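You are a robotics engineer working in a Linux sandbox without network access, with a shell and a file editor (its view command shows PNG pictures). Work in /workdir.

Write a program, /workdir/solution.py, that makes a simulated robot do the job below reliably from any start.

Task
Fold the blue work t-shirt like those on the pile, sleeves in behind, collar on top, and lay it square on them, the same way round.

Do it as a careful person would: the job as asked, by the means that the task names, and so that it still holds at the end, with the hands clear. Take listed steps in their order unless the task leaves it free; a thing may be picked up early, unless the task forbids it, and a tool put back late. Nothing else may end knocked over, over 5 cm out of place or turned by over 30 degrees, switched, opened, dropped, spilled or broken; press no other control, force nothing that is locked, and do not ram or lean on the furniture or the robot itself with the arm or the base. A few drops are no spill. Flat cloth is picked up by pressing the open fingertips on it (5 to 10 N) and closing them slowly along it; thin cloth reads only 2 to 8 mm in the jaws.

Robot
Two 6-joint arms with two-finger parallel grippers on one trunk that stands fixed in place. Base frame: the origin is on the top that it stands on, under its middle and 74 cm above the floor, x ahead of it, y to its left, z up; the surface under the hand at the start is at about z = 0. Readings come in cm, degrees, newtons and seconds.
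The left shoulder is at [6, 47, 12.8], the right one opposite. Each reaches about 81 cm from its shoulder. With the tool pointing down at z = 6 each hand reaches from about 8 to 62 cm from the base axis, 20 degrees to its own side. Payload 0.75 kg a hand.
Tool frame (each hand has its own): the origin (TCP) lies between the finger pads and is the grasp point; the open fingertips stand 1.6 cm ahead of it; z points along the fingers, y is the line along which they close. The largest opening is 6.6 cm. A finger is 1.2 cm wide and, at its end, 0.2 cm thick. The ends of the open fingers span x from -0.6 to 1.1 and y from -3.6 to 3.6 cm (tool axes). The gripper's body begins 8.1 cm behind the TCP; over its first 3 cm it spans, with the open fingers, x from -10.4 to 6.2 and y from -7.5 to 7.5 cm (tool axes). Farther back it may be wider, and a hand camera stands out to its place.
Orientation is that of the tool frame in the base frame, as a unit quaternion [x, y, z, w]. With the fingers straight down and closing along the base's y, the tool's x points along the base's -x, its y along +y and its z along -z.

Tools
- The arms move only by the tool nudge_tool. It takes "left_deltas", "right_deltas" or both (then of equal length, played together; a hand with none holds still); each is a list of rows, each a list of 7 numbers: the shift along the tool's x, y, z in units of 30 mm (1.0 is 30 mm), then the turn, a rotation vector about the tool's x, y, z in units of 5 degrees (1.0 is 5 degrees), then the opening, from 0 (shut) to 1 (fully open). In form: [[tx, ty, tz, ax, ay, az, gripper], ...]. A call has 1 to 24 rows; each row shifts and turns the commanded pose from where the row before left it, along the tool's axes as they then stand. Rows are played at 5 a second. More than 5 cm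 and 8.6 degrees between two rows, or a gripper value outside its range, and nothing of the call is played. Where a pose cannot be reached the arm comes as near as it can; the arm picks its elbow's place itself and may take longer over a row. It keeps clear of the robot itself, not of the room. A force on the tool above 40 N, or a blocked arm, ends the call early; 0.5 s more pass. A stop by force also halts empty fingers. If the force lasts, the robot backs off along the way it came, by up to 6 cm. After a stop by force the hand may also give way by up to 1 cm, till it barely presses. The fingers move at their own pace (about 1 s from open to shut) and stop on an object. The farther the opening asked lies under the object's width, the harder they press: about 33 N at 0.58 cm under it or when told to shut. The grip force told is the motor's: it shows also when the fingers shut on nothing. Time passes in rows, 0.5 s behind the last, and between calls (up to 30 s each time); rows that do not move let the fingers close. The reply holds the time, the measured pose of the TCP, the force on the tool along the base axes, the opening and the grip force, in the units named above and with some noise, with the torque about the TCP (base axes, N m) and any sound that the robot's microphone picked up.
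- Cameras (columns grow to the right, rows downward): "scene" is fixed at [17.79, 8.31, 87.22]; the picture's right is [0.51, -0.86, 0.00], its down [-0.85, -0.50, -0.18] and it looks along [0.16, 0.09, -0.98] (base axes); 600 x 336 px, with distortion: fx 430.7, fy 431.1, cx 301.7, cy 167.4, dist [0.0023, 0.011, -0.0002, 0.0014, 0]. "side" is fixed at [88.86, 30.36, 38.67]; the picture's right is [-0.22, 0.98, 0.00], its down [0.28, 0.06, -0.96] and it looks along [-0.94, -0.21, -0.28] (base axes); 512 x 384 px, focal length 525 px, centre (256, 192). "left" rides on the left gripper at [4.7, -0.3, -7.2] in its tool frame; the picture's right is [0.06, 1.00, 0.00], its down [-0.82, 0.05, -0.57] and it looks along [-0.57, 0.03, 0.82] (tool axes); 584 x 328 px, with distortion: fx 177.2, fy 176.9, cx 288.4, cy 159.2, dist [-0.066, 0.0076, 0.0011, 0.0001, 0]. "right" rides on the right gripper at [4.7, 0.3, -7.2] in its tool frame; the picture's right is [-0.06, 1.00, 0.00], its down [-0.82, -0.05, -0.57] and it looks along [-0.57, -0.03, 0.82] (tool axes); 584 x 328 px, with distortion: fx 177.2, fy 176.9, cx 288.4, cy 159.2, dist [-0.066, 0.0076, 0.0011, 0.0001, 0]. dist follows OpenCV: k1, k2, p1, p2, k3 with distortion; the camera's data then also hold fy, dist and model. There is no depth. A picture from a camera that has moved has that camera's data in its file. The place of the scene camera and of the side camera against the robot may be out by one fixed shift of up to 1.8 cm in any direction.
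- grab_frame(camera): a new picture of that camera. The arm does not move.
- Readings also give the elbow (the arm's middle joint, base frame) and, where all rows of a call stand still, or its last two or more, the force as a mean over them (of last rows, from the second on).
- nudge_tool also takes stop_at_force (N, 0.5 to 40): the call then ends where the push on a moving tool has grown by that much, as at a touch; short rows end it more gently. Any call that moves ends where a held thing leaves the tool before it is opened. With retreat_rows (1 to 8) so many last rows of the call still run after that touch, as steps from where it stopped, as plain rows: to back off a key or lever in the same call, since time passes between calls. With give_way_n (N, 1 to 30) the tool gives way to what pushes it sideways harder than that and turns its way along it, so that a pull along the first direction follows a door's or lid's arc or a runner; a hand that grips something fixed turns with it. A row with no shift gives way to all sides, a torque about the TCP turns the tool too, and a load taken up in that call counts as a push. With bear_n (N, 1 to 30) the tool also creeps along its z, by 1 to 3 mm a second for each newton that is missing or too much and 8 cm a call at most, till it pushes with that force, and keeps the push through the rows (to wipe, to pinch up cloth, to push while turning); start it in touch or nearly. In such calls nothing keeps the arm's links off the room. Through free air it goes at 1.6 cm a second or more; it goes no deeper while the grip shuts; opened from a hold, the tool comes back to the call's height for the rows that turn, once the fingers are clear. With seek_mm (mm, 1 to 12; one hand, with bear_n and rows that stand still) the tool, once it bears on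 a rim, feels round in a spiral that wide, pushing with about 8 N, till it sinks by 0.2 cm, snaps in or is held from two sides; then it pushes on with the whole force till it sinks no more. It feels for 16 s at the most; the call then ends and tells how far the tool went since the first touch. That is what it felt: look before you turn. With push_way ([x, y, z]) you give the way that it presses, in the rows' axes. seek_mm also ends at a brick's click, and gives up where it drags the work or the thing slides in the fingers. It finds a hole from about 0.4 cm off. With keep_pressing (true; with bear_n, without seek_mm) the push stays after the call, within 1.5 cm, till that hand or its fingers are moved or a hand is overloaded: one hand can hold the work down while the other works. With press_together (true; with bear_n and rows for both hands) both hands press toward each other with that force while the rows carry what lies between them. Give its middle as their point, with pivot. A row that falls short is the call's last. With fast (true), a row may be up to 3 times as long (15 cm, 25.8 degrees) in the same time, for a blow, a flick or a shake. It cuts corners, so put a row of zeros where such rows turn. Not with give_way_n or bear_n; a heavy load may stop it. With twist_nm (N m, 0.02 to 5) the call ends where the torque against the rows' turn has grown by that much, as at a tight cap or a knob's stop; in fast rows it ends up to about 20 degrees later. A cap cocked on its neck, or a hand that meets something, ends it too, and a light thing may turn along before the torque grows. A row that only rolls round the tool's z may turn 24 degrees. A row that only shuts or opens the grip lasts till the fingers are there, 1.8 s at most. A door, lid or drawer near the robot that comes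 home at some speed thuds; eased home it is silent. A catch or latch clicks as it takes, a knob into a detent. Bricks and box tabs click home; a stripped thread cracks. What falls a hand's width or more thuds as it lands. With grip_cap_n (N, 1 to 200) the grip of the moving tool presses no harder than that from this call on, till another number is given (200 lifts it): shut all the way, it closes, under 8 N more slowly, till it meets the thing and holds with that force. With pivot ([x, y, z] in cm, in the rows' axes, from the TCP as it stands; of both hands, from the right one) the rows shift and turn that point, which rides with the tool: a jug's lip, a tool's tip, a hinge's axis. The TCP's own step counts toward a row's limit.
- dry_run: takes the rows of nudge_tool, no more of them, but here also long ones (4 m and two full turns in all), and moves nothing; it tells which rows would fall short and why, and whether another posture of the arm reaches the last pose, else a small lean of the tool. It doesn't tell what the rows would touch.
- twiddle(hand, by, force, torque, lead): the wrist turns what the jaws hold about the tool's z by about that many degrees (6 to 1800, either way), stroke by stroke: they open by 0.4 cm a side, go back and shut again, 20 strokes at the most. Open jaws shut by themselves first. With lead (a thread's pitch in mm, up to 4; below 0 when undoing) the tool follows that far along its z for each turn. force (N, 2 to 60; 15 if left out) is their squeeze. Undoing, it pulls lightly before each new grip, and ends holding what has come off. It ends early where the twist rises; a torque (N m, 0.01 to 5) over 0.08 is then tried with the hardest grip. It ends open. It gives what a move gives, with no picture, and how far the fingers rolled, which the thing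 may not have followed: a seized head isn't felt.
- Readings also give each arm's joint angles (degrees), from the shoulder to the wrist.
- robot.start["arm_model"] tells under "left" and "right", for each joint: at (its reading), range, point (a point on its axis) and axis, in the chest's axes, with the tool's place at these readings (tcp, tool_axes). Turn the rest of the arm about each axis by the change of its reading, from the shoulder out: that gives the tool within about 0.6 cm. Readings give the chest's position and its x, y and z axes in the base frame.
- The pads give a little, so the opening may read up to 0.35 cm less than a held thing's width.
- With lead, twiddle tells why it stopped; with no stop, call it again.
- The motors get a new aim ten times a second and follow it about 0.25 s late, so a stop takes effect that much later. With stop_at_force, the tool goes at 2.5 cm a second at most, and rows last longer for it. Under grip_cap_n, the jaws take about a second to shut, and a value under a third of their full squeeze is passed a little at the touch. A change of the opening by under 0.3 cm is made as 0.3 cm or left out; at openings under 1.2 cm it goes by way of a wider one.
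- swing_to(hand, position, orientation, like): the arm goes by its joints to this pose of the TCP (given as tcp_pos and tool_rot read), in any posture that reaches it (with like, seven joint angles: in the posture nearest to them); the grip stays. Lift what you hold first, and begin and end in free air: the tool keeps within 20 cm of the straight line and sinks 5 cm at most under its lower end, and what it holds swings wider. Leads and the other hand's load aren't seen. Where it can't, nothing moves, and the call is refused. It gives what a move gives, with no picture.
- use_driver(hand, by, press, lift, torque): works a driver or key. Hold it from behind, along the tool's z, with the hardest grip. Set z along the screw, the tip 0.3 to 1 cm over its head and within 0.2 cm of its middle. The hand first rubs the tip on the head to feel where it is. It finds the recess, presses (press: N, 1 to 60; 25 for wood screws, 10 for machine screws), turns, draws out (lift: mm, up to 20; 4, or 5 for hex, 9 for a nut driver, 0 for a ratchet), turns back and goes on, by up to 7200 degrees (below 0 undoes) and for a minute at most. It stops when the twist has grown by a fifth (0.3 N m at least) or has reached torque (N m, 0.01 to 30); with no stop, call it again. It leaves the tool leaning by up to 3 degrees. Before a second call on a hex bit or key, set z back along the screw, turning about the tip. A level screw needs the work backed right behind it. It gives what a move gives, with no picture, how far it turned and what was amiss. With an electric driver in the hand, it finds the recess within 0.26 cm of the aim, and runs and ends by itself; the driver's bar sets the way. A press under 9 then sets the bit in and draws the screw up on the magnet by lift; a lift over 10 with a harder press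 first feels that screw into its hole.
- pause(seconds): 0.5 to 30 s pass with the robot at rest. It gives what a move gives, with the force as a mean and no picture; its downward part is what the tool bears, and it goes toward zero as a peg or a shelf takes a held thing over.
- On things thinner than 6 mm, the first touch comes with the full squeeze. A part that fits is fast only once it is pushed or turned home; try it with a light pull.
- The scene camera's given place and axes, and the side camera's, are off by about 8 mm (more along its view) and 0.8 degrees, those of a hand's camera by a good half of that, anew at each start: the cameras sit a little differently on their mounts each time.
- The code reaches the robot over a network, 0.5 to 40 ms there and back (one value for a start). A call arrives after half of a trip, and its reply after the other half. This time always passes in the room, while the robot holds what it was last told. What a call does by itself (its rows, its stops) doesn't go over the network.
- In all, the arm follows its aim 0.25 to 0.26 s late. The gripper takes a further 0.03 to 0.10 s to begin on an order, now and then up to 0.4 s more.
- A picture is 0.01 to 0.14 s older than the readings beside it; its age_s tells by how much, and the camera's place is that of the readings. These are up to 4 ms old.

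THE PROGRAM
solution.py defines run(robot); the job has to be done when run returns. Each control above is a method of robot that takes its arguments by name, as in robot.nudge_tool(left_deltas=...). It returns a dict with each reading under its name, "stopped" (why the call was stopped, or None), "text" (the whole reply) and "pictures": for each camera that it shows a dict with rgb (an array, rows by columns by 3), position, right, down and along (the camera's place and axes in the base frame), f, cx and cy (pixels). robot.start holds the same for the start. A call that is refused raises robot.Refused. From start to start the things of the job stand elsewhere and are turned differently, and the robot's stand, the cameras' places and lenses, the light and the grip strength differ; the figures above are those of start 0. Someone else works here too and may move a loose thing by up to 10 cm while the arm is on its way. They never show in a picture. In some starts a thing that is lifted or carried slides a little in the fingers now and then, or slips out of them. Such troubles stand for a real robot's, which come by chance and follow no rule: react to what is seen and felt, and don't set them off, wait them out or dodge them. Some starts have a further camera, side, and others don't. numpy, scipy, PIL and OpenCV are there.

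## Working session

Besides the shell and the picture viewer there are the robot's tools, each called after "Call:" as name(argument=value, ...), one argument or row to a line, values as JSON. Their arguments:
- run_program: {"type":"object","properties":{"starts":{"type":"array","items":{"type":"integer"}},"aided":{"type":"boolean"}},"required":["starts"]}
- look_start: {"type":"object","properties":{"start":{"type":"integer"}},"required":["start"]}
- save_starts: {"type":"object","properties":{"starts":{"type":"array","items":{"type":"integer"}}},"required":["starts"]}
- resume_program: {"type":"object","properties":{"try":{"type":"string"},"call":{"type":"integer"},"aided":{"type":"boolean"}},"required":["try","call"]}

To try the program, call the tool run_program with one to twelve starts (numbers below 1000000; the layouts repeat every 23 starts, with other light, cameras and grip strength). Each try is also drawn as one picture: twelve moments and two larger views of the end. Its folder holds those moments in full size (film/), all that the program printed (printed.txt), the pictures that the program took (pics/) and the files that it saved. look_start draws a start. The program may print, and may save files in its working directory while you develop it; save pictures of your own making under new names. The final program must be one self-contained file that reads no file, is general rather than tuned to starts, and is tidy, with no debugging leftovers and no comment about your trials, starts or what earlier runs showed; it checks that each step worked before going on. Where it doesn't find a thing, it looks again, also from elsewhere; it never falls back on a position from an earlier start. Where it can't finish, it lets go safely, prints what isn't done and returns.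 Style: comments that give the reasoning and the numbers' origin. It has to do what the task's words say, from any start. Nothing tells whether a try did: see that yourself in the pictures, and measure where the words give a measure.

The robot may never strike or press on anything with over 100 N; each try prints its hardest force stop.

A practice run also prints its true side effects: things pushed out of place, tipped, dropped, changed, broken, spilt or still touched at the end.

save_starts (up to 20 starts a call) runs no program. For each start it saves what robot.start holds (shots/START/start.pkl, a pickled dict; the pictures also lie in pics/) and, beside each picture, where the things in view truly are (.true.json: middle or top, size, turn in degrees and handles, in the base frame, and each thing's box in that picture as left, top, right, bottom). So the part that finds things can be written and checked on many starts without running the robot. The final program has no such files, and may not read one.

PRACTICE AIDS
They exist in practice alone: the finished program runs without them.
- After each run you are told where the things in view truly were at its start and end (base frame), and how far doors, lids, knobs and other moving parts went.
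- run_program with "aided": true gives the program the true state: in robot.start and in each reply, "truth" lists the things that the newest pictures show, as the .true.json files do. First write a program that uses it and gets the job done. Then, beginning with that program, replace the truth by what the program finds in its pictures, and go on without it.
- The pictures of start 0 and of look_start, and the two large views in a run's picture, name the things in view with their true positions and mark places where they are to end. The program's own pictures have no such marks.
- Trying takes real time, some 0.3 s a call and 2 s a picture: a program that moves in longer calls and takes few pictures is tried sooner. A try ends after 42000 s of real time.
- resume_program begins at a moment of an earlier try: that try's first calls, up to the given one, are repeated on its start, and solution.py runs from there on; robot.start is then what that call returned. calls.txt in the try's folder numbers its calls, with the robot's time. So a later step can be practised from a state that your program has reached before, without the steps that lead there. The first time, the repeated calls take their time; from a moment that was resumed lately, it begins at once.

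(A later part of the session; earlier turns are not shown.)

View /workdir/out/ov0.png

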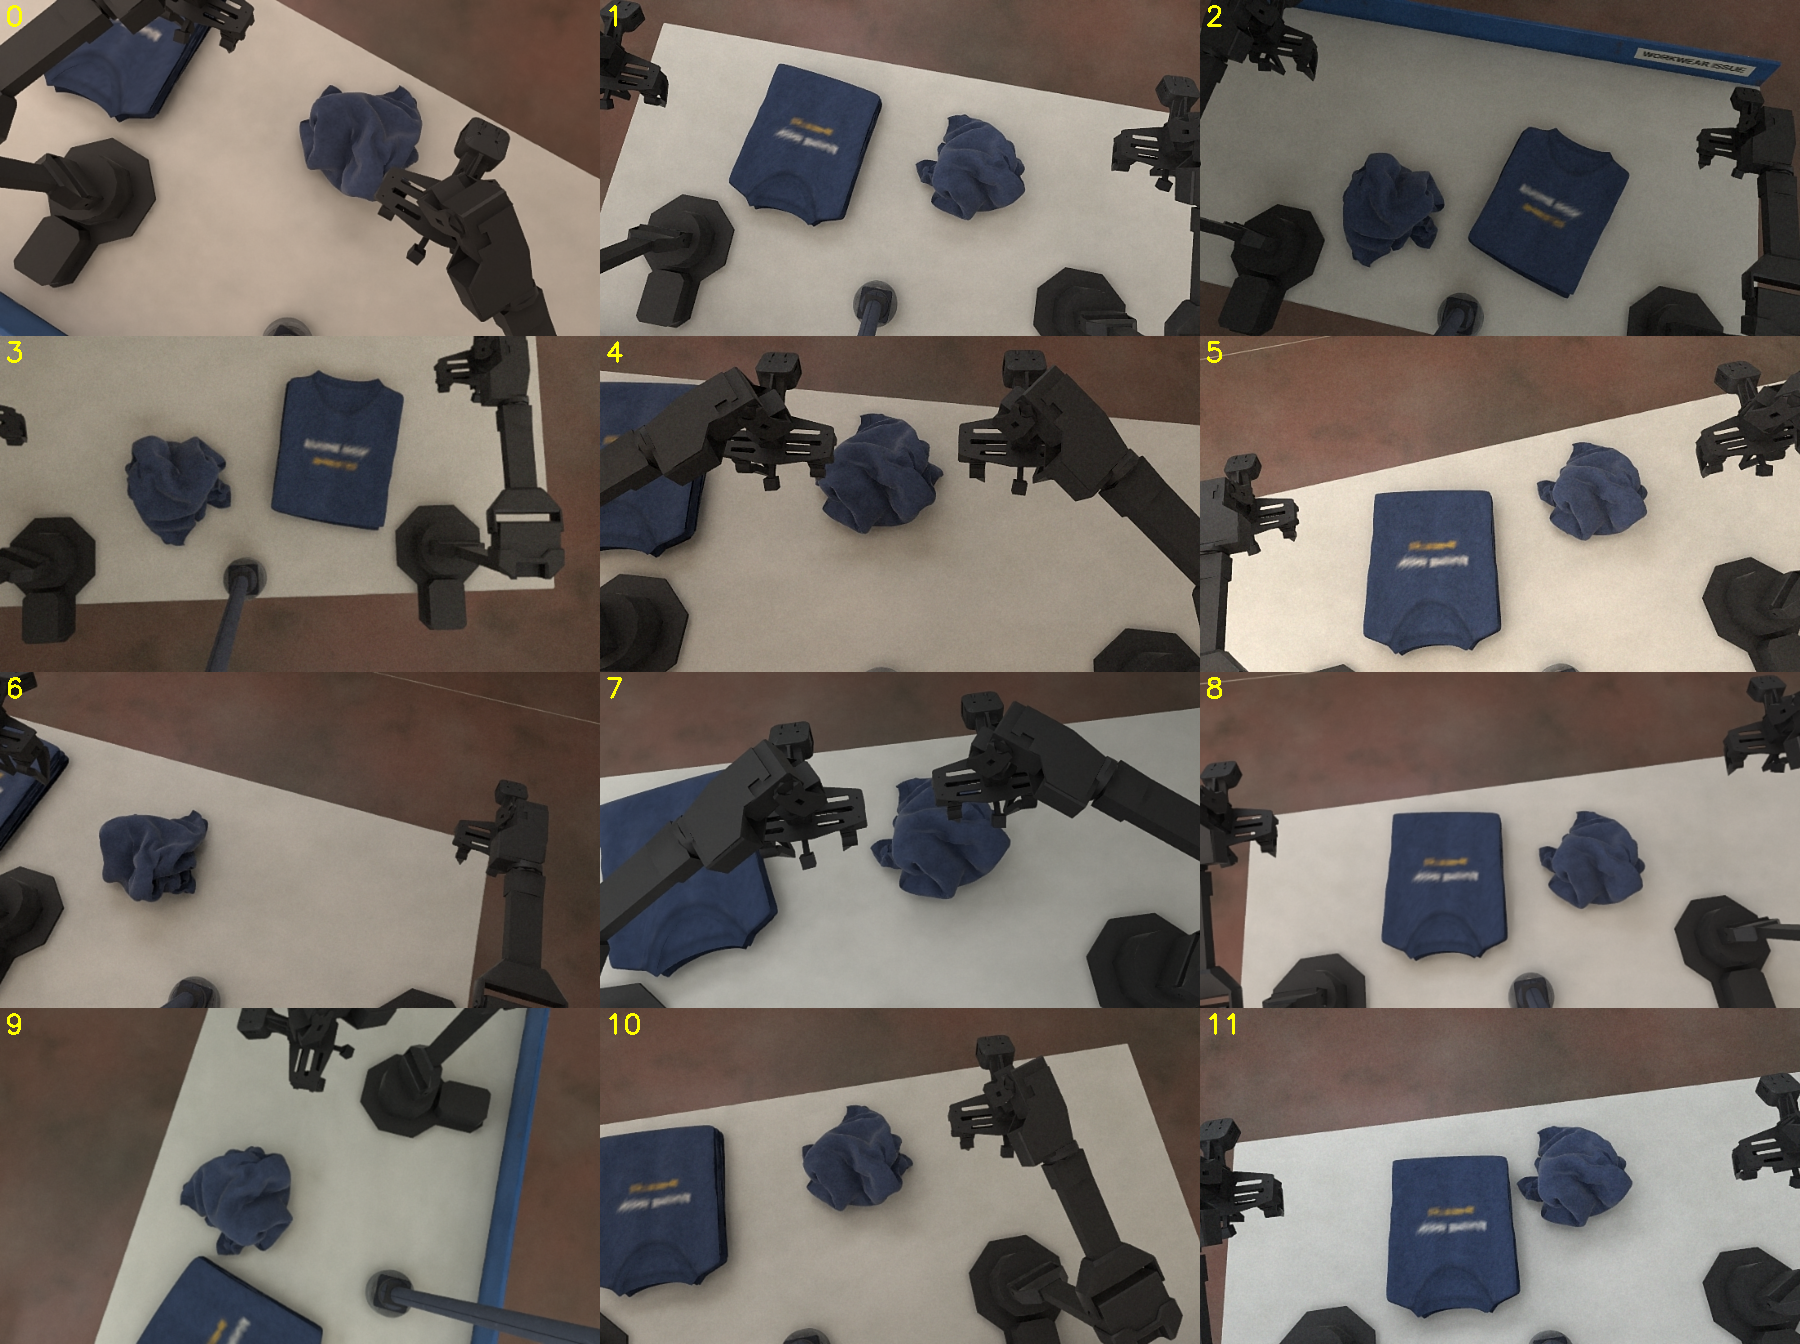

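View /workdir/out/ov1.png

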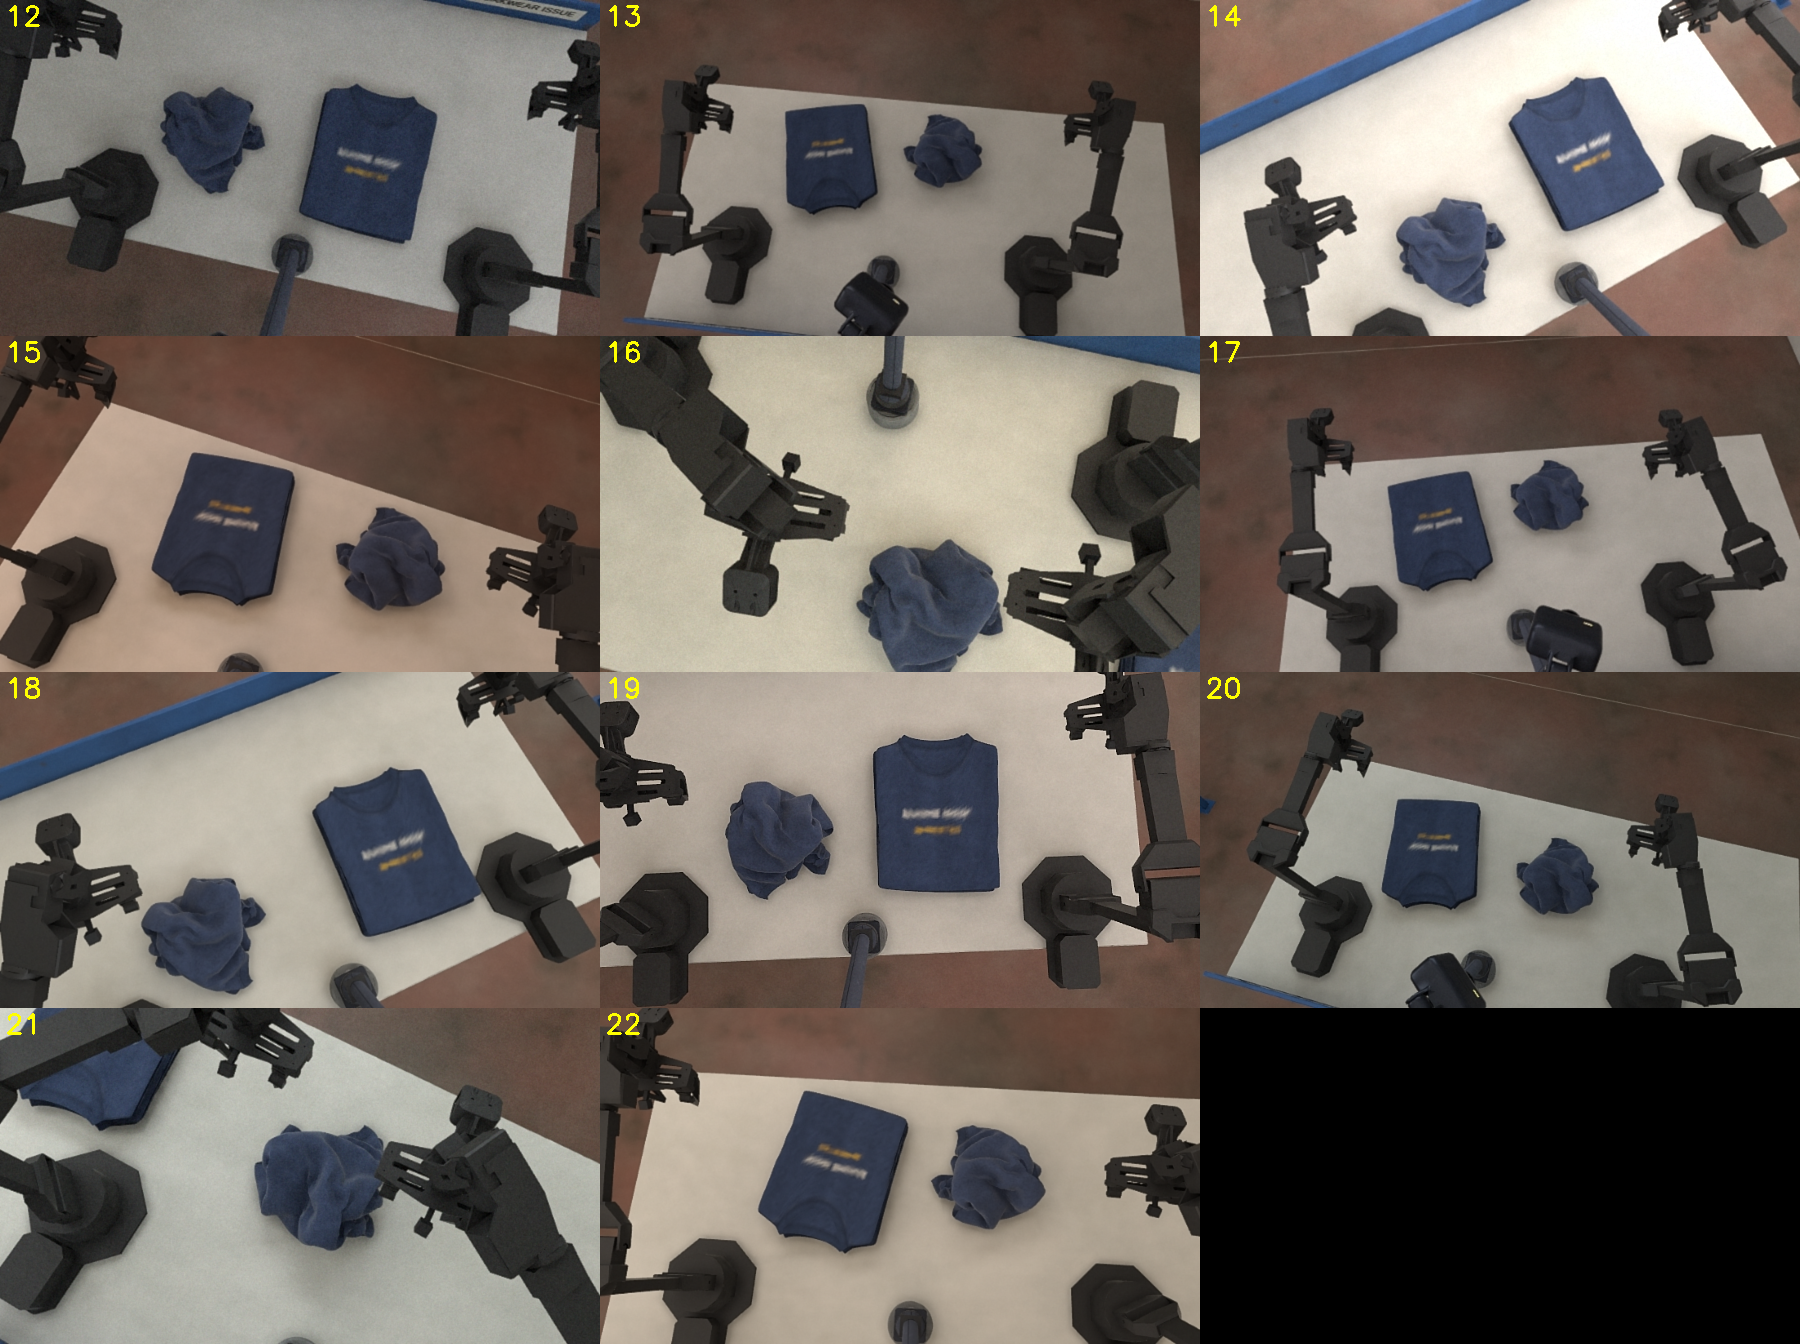

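```bash
cd /workdir; cat > tools/ov2.py <<'E'
import pickle, json, numpy as np, cv2
ims=[]
def proj(p,P):
    R=np.array([p['right'],p['down'],p['along']]); q=(np.atleast_2d(P)-p['position'])@R.T
    return np.c_[p['f']*q[:,0]/q[:,2]+p['cx'],p.get('fy',p['f'])*q[:,1]/q[:,2]+p['cy']]
for i in range(23):
    s=pickle.load(open(f'shots/{i}/start.pkl','rb'))
    p=s['pictures']['scene']
    t=json.load(open(f'shots/{i}/pics/000_scene.true.json'))['things'][0]
    c=np.array(t['centre']); n=np.array(t['neck']); a=np.arctan2(*(n-c)[1::-1])
    R=np.array([[np.cos(a),np.sin(a)],[-np.sin(a),np.cos(a)]])
    print(i,round(np.degrees(a)),np.round((np.array(t['own_corners'])[:,:2]-c[:2])@R.T,1).tolist(),[x[2] for x in t['own_corners']], np.round(s['pictures']['side']['position']), np.round(s['pictures']['side']['along'],2))
    g=np.mgrid[0:400,0:400].astype(float)
    u=-(g[0]-200)/10; v=-(g[1]-200)/10
    P=np.stack([u,v],-1).reshape(-1,2)@R+c[:2]
    px=proj(p,np.c_[P,np.full(len(P),5.)]).reshape(400,400,2).astype(np.float32)
    im=cv2.remap(p['rgb'][:,:,::-1],px[...,0],px[...,1],cv2.INTER_CUBIC)
    im=np.clip(im*1.6,0,255).astype(np.uint8)
    ims.append(cv2.resize(im,(300,300)))
ims.append(ims[0]*0)
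cv2.imwrite(f'out/ov2.png',np.vstack([np.hstack(ims[r*6:r*6+6]) for r in range(4)]))
E
python3 tools/ov2.py
```

```text
0 15 [[-4.0, -5.7], [10.4, 9.6], [8.1, -0.4], [4.6, -2.4]] [0.1, 0.8, 0.1, 0.1] [89. 30. 39.] [-0.94 -0.21 -0.28]
1 50 [[-3.9, -5.8], [10.4, 9.7], [8.1, -0.4], [4.8, -2.4]] [0.1, 0.8, 0.1, 0.1] [64. 78. 47.] [-0.48 -0.84 -0.24]
2 -167 [[-4.0, -5.7], [10.4, 9.6], [8.1, -0.5], [4.7, -2.4]] [0.1, 0.9, 0.1, 0.1] [-66.  10.  44.] [ 0.97 -0.09 -0.24]
3 -158 [[-4.0, -5.7], [10.4, 9.6], [8.1, -0.4], [4.8, -2.4]] [0.1, 0.9, 0.1, 0.1] [ 99. -35.  48.] [-0.91  0.31 -0.28]
4 40 [[-3.9, -5.7], [10.3, 9.7], [8.1, -0.3], [4.7, -2.4]] [0.1, 0.8, 0.1, 0.1] [84. 16. 47.] [-0.86 -0.25 -0.44]
5 19 [[-4.0, -5.7], [10.4, 9.6], [8.1, -0.4], [4.7, -2.4]] [0.1, 0.8, 0.1, 0.1] [106.  -9.  44.] [-0.93  0.19 -0.32]
6 6 [[-4.0, -5.7], [10.4, 9.6], [8.1, -0.4], [4.7, -2.4]] [0.1, 0.8, 0.1, 0.1] [71. 62. 35.] [-0.58 -0.79 -0.21]
7 46 [[-3.9, -5.7], [10.4, 9.7], [8.1, -0.4], [4.8, -2.4]] [0.1, 0.8, 0.1, 0.1] [52. 51. 33.] [-0.43 -0.89 -0.16]
8 20 [[-4.0, -5.8], [10.3, 9.6], [8.1, -0.3], [4.8, -2.4]] [0.1, 0.9, 0.1, 0.1] [107.  -7.  57.] [-0.91  0.05 -0.41]
9 37 [[-3.9, -5.8], [10.3, 9.7], [8.1, -0.4], [4.7, -2.4]] [0.1, 0.8, 0.1, 0.1] [104.  13.  47.] [-0.94 -0.05 -0.33]
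10 20 [[-3.9, -5.8], [10.3, 9.7], [8.2, -0.4], [4.7, -2.3]] [0.1, 0.9, 0.1, 0.1] [66. 78. 44.] [-0.53 -0.82 -0.22]
11 44 [[-3.9, -5.8], [10.3, 9.6], [8.1, -0.3], [4.8, -2.4]] [0.1, 0.8, 0.1, 0.1] [-41. -44.  45.] [ 0.85  0.47 -0.26]
12 -132 [[-3.9, -5.8], [10.4, 9.5], [8.1, -0.4], [4.7, -2.4]] [0.1, 0.8, 0.1, 0.1] [ 87. -62.  38.] [-0.76  0.63 -0.17]
13 45 [[-3.9, -5.8], [10.4, 9.5], [8.1, -0.4], [4.8, -2.4]] [0.1, 0.9, 0.1, 0.1] [ 94. -59.  46.] [-0.78  0.54 -0.32]
14 -153 [[-3.9, -5.7], [10.4, 9.5], [8.1, -0.4], [4.7, -2.4]] [0.1, 0.8, 0.1, 0.1] [108.   2.  39.] [-0.98 -0.08 -0.19]
15 47 [[-3.9, -5.8], [10.4, 9.7], [8.1, -0.4], [4.8, -2.4]] [0.1, 0.8, 0.1, 0.1] [ 78. -65.  48.] [-0.61  0.7  -0.38]
16 42 [[-4.0, -5.8], [10.3, 9.6], [8.1, -0.4], [4.7, -2.4]] [0.1, 0.8, 0.1, 0.1] [119.  13.  50.] [-0.95 -0.01 -0.31]
17 18 [[-3.9, -5.8], [10.4, 9.6], [8.1, -0.4], [4.7, -2.3]] [0.1, 0.8, 0.1, 0.1] [111.  26.  34.] [-0.97 -0.2  -0.15]
18 -140 [[-4.0, -5.7], [10.3, 9.6], [8.1, -0.4], [4.7, -2.4]] [0.1, 0.8, 0.1, 0.1] [89. 40. 46.] [-0.79 -0.52 -0.34]
19 -175 [[-3.9, -5.8], [10.4, 9.6], [8.1, -0.4], [4.7, -2.4]] [0.1, 0.8, 0.1, 0.1] [-60. -10.  48.] [ 0.96  0.04 -0.29]
20 37 [[-3.9, -5.8], [10.3, 9.7], [8.2, -0.4], [4.7, -2.4]] [0.1, 0.8, 0.1, 0.1] [ 92. -49.  39.] [-0.77  0.59 -0.23]
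21 12 [[-4.0, -5.7], [10.4, 9.6], [8.1, -0.4], [4.7, -2.3]] [0.1, 0.9, 0.1, 0.1] [ 59. -40.  38.] [-0.55  0.8  -0.25]
22 51 [[-4.1, -5.7], [10.5, 9.6], [8.1, -0.4], [4.7, -2.4]] [0.1, 0.8, 0.1, 0.1] [ 88. -52.  46.] [-0.73  0.59 -0.34]
```

View /workdir/out/ov2.png

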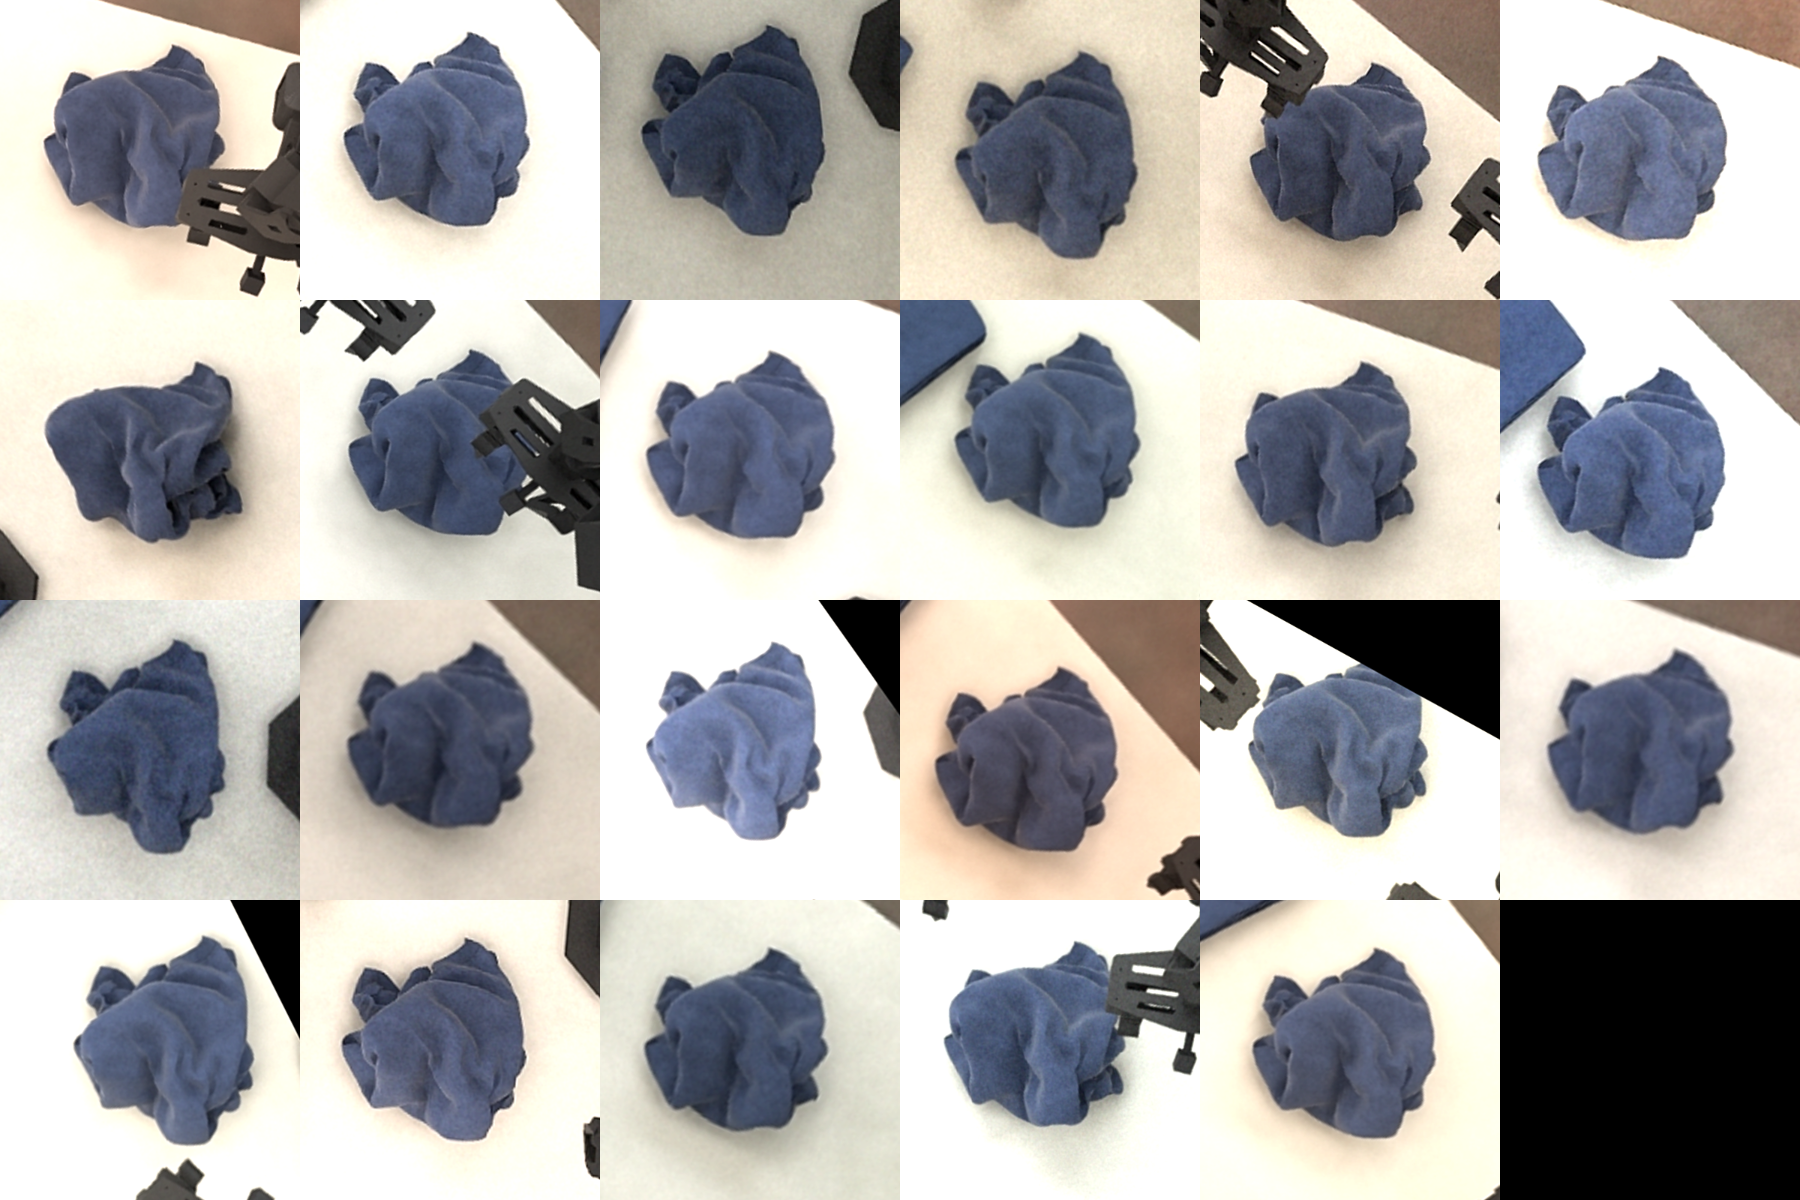

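```bash
cd /workdir; cat > solution.py <<'E'
import time, os, numpy as np, cv2
from scipy.spatial.transform import Rotation as Rot, Slerp
H=('left','right')
def down(yaw=0.,tilt=0.,az=0.):
    R=Rot.from_euler('z',yaw,degrees=True)*Rot.from_quat([0,1,0,0])
    ax=np.array([np.sin(np.radians(az)),-np.cos(np.radians(az)),0])
    return Rot.from_rotvec(ax*np.radians(tilt))*R
class A:
    def __init__(s,robot):
        s.r=robot; s.last=robot.start
        s.p={h:np.array(s.last[h+'_tcp_pos']) for h in H}
        s.R={h:Rot.from_quat(s.last[h+'_tool_rot']) for h in H}
        s.g={h:1. for h in H}
    def go(s,h,p=None,R=None,g=None,step=4.5,n=None,**kw):
        p=s.p[h] if p is None else np.array(p,float); R=s.R[h] if R is None else R; g=s.g[h] if g is None else g
        rv=(s.R[h].inv()*R).as_rotvec()
        n=n or int(max(1,np.ceil(np.linalg.norm(p-s.p[h])/step),np.ceil(np.degrees(np.linalg.norm(rv))/8)))
        rows=[];Rc=s.R[h]
        for i in range(n):
            rows.append([*(Rc.inv().apply((p-s.p[h])/n)/3),*(np.degrees(rv)/n/5),g]); Rc=Rc*Rot.from_rotvec(rv/n)
        for i in range(0,n,24):
            t=time.time()
            s.last=s.r.nudge_tool(**{h+'_deltas':[list(map(float,r)) for r in rows[i:i+24]]},**kw)
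            print('---- wall',round(time.time()-t,1),'cmd',h,p,np.round(R.as_quat(),3),list(s.last['pictures']));print(s.last['text'])
        s.p[h],s.R[h],s.g[h]=p,R,g
def run(robot):
    print(os.getcwd(),os.listdir('.'),os.cpu_count())
    a=A(robot)
    t=robot.start['truth'];print(t)
    c=[x for x in t if x['name'].startswith('blue')][0]['centre']
    h='right' if c[1]<10 else 'left'
    a.go(h,[c[0],c[1],20],down())
    a.go(h,[c[0],c[1],7.5])
    a.go(h,g=0)
    a.go(h,[c[0],c[1],30])
    t0=time.time();r=robot.grab_frame(camera='scene');print(time.time()-t0,r.keys(),r['text'])
    a.go(h,[c[0],c[1],60],down(0,70,50 if h=='right' else -50))
    for cam in ('scene','side','left','right'): r=robot.grab_frame(camera=cam)
    print(r['truth'])
E
```

```text
(no output)
```

Call:
run_program(
  starts=[13],
  aided=true,
)

```text
start 13: the program ran to its end; ended at 10 s after 10 calls; force stops 0; side effects: work tee is still touched; picture: runs/003_start13/film.png
truly, at the start (base frame, cm): blue work t-shirt middle [40.6, -16.0, 4.4], its own corners (two of the hem, then the upper outer ends) [[41.9, -22.9, 0.1], [41.3, -1.9, 0.9], [46.7, -10.6, 0.1], [45.7, -14.4, 0.1]], the middle of its top edge [47.8, -8.9, 0.1], 14% lying open; folded blue t-shirt middle [34.8, 21.8, 4.9], turned 102.0 degrees; folded blue t-shirt middle [34.1, 21.0, 2.9], turned 103.0 degrees; folded blue t-shirt middle [34.4, 21.5, 0.9], turned 101.0 degrees
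truly, at the end (base frame, cm): blue work t-shirt middle [42.4, -13.9, 35.6], its own corners (two of the hem, then the upper outer ends) [[42.8, -22.0, 10.5], [38.3, -11.8, 8.4], [41.3, -6.4, 27.8], [48.3, -15.2, 25.0]], the middle of its top edge [48.7, -13.9, 43.3], 8% lying open; folded blue t-shirt middle [34.8, 21.8, 4.9], turned 102.0 degrees; folded blue t-shirt middle [34.1, 21.0, 2.9], turned 103.0 degrees; folded blue t-shirt middle [34.4, 21.5, 0.9], turned 101.0 degrees
.0, 1.0, 0.0], [0.0, 0.0, 1.0]]
---- wall 15.3 cmd right [ 40.6 -16.   30. ] [0. 1. 0. 0.] []
time: 7.3
left_tcp_pos: [30.09, 47.07, 32.52]
left_tool_rot: [0.0, 1.0, -0.001, -0.005]
left_contact_force: [-0.5, 0.0, -0.9]
left_torque: [-0.04, -0.13, -0.02]
left_opening: 6.6
left_grip_force: 0.0
left_joint angles: [-0.2, -19.1, 0.0, 90.8, 0.1, 108.9, -0.2]
left_elbow: [1.82, 47.0, 43.1]
right_tcp_pos: [40.69, -15.89, 29.53]
right_tool_rot: [0.005, 1.0, -0.006, 0.001]
right_contact_force: [-14.0, -12.8, -11.5]
right_torque: [0.07, -0.1, -0.01]
right_opening: 0.4
right_grip_force: 33.0
right_joint angles: [42.1, 29.5, 0.0, 33.7, -0.7, 117.3, 42.3]
right_elbow: [20.81, -33.61, 35.98]
right joints allow a turn about the tool's z of: [130.0, -210.0]
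chest position: [-0.0, -0.0, 12.78]
chest axes: [[1.0, 0.0, 0.0], [0.0, 1.0, 0.0], [0.0, 0.0, 1.0]]
0.7653059959411621 dict_keys(['stopped', 'text', 'taken', 'truth', 'pictures']) taken
---- wall 16.2 cmd right [ 40.6 -16.   60. ] [0.    0.819 0.439 0.369] []
time: 9.7
left_tcp_pos: [30.09, 47.07, 32.52]
left_tool_rot: [0.0, 1.0, 0.0, -0.005]
left_contact_force: [-1.2, 0.6, -1.1]
left_torque: [0.01, -0.12, -0.04]
left_opening: 6.6
left_grip_force: 0.0
left_joint angles: [-0.2, -19.1, 0.0, 90.8, 0.1, 109.0, -0.2]
left_elbow: [1.82, 47.0, 43.1]
right_tcp_pos: [40.88, -15.62, 58.73]
right_tool_rot: [-0.001, 0.828, 0.426, 0.364]
right_contact_force: [-2.2, 0.0, -3.5]
right_torque: [-0.33, 0.2, -0.11]
right_opening: 0.39
right_grip_force: 32.6
right_joint angles: [37.1, 15.8, 0.0, 13.7, 11.7, 83.0, 43.2]
right_elbow: [17.11, -38.59, 40.08]
right joints allow a turn about the tool's z of: [0.0, 0.0]
chest position: [-0.0, -0.0, 12.78]
chest axes: [[1.0, 0.0, 0.0], [0.0, 1.0, 0.0], [0.0, 0.0, 1.0]]
[{'name': 'blue work t-shirt', 'centre': [42.4, -13.9, 35.6], 'corners': [[31.1, -17.1, 33.5], [44.6, -23.8, 16.4], [55.9, -8.4, 41.8], [37.5, -4.6, 28.4]], 'top_z': 59.3, 'own_corners': [[42.7, -22.1, 10.5], [38.2, -11.8, 8.4], [41.3, -6.5, 27.7], [48.3, -15.2, 25.0]], 'lies_open': 0.08, 'neck': [48.7, -13.9, 43.3]}, {'name': 'folded blue t-shirt', 'centre': [34.8, 21.8, 4.9], 'size': [28.6, 37.2, 2.0], 'yaw': 102.0, 'tilt': 0, 'foot_top_z': [3.9, 5.9]}, {'name': 'folded blue t-shirt', 'centre': [34.1, 21.0, 2.9], 'size': [28.6, 37.2, 2.0], 'yaw': 103.0, 'tilt': 0, 'foot_top_z': [1.6, 4.1]}, {'name': 'folded blue t-shirt', 'centre': [34.4, 21.5, 0.9], 'size': [28.6, 37.2, 2.0], 'yaw': 101.0, 'tilt': 0, 'foot_top_z': [-0.4, 2.2]}]
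```

```bash
cd /workdir; ls -R runs | head -50; cat runs/003_start13/calls.txt; grep -v -E "^left_|^chest" runs/003_start13/printed.txt | cut -c1-250 | head -70
```

```text
runs:
003_start13

runs/003_start13:
calls.txt
film
film.png
pics
printed.txt
solution.py

runs/003_start13/film:
00_0s.png
01_0s.png
02_6s.png
03_6s.png
04_6s.png
05_7s.png
06_7s.png
07_10s.png
08_10s.png
09_10s.png
10_10s.png
11_10s.png

runs/003_start13/pics:
000_left.json
000_left.png
000_right.json
000_right.png
000_scene.json
000_scene.png
000_side.json
000_side.png
006_scene.json
006_scene.png
008_scene.json
008_scene.png
009_side.json
009_side.png
010_left.json
010_left.png
011_right.json
011_right.png
1 2.1 s nudge_tool
2 3.3 s nudge_tool
3 5.8 s nudge_tool
4 7.3 s nudge_tool
5 7.3 s grab_frame
6 9.7 s nudge_tool
7 9.7 s grab_frame
8 9.7 s grab_frame
9 9.7 s grab_frame
10 9.7 s grab_frame
/workdir/runs/003_start13 ['.link', 'solution.py', 'printed.txt', 'pics'] 2
[{'name': 'blue work t-shirt', 'centre': [40.6, -16.0, 4.4], 'corners': [[28.4, -15.2, 3.6], [43.9, -28.3, 0.9], [54.9, -10.7, 0.7], [41.3, -1.9, 0.9]], 'top_z': 11.7, 'own_corners': [[41.9, -22.9, 0.1], [41.3, -1.9, 0.9], [46.7, -10.6, 0.1], [45.7, 
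---- wall 1.0 cmd right [ 40.6 -16.   20. ] [0. 1. 0. 0.] []
time: 2.1
right_tcp_pos: [40.33, -16.05, 19.89]
right_tool_rot: [-0.002, 1.0, -0.008, -0.003]
right_contact_force: [-9.9, -10.0, -6.2]
right_torque: [0.28, -0.15, 0.03]
right_opening: 6.6
right_grip_force: 0.1
right_joint angles: [42.2, 21.5, 0.0, 66.0, -0.4, 93.4, 42.0]
right_elbow: [18.22, -35.88, 38.51]
right joints allow a turn about the tool's z of: [130.0, -210.0]
---- wall 4.6 cmd right [ 40.6 -16.    7.5] [0. 1. 0. 0.] []
time: 3.3
right_tcp_pos: [40.66, -15.85, 7.85]
right_tool_rot: [-0.002, 1.0, -0.004, 0.002]
right_contact_force: [1.2, 2.1, 5.6]
right_torque: [-0.1, 0.26, -0.03]
right_opening: 6.6
right_grip_force: 0.2
right_joint angles: [42.1, 25.3, 0.0, 83.3, -0.5, 71.6, 42.1]
right_elbow: [19.5, -34.8, 37.41]
right joints allow a turn about the tool's z of: [130.0, -210.0]
---- wall 28.6 cmd right [ 40.6 -16.    7.5] [0. 1. 0. 0.] []
time: 5.8
right_tcp_pos: [40.68, -15.99, 7.47]
right_tool_rot: [0.001, 1.0, -0.004, 0.004]
right_contact_force: [-3.5, -2.4, 2.2]
right_mean force: [0.19, 0.43, 3.72]
right_torque: [-0.01, -0.07, -0.02]
right_opening: 0.4
right_grip_force: 33.1
right_joint angles: [42.1, 25.3, 0.0, 84.0, -0.7, 70.8, 42.4]
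right_elbow: [19.5, -34.8, 37.41]
right joints allow a turn about the tool's z of: [130.0, -210.0]
---- wall 15.3 cmd right [ 40.6 -16.   30. ] [0. 1. 0. 0.] []
time: 7.3
right_tcp_pos: [40.69, -15.89, 29.53]
right_tool_rot: [0.005, 1.0, -0.006, 0.001]
right_contact_force: [-14.0, -12.8, -11.5]
right_torque: [0.07, -0.1, -0.01]
right_opening: 0.4
right_grip_force: 33.0
right_joint angles: [42.1, 29.5, 0.0, 33.7, -0.7, 117.3, 42.3]
right_elbow: [20.81, -33.61, 35.98]
right joints allow a turn about the tool's z of: [130.0, -210.0]
0.7653059959411621 dict_keys(['stopped', 'text', 'taken', 'truth', 'pictures']) taken
---- wall 16.2 cmd right [ 40.6 -16.   60. ] [0.    0.819 0.439 0.369] []
time: 9.7
right_tcp_pos: [40.88, -15.62, 58.73]
right_tool_rot: [-0.001, 0.828, 0.426, 0.364]
right_contact_force: [-2.2, 0.0, -3.5]
right_torque: [-0.33, 0.2, -0.11]
right_opening: 0.39
right_grip_force: 32.6
right_joint angles: [37.1, 15.8, 0.0, 13.7, 11.7, 83.0, 43.2]
right_elbow: [17.11, -38.59, 40.08]
right joints allow a turn about the tool's z of: [0.0, 0.0]
[{'name': 'blue work t-shirt', 'centre': [42.4, -13.9, 35.6], 'corners': [[31.1, -17.1, 33.5], [44.6, -23.8, 16.4], [55.9, -8.4, 41.8], [37.5, -4.6, 28.4]], 'top_z': 59.3, 'own_corners': [[42.7, -22.1, 10.5], [38.2, -11.8, 8.4], [41.3, -6.5, 27.7], [
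```

View /workdir/runs/003_start13/film.png

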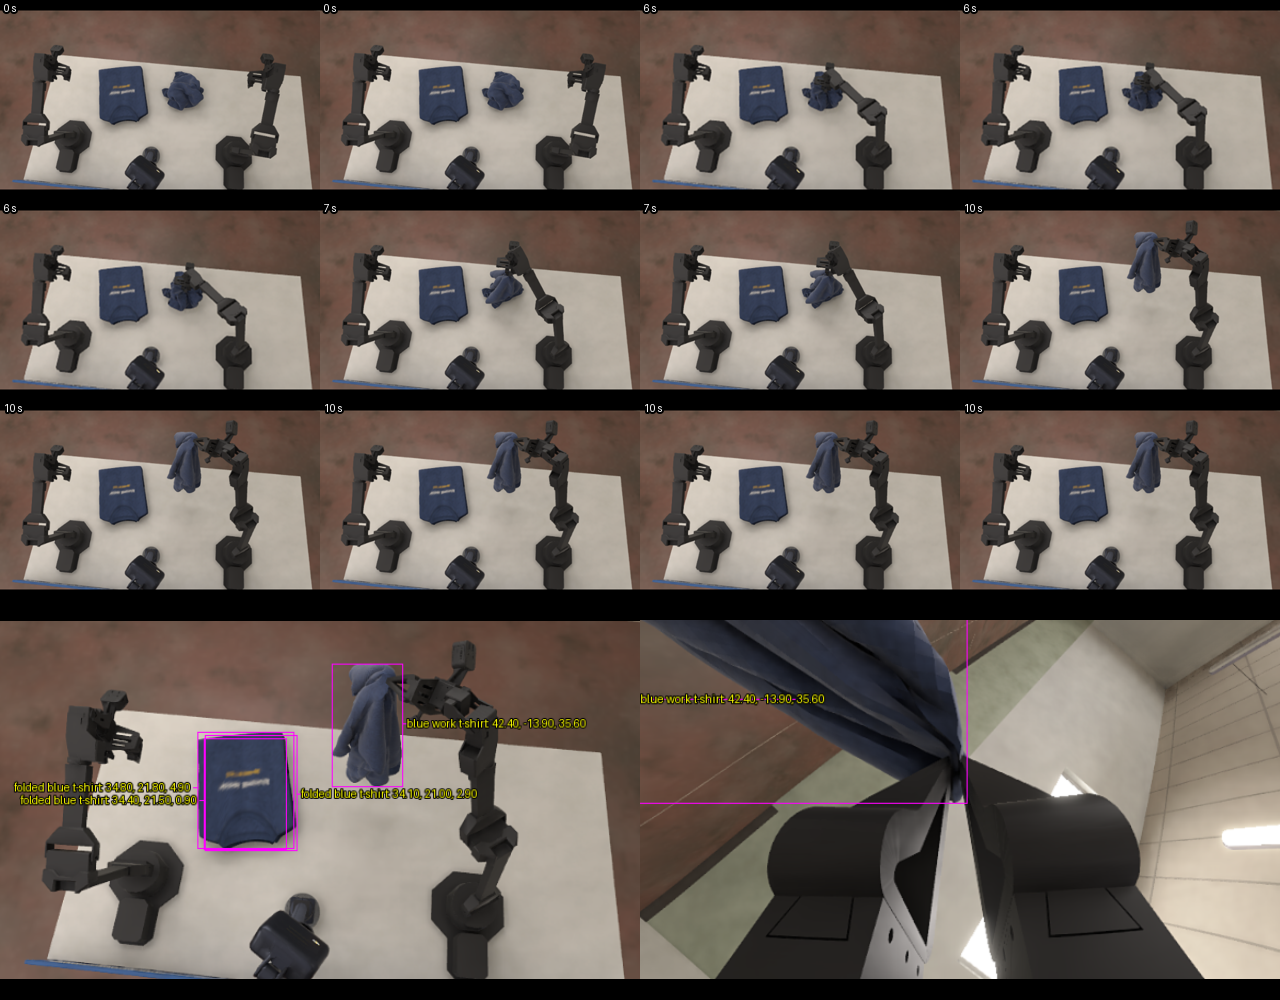

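```bash
cd /workdir; python3 -c "
import cv2,numpy as np
d='runs/003_start13/pics/'
a=[cv2.imread(d+f) for f in ['009_side.png','010_left.png','000_side.png','000_right.png']]
a=[cv2.copyMakeBorder(x,0,384-x.shape[0],0,600-x.shape[1],0) for x in a]
cv2.imwrite('out/t.png',cv2.resize(np.vstack([np.hstack(a[:2]),np.hstack(a[2:])]),None,fx=1.4,fy=1.4))"
```

```text
(no output)
```

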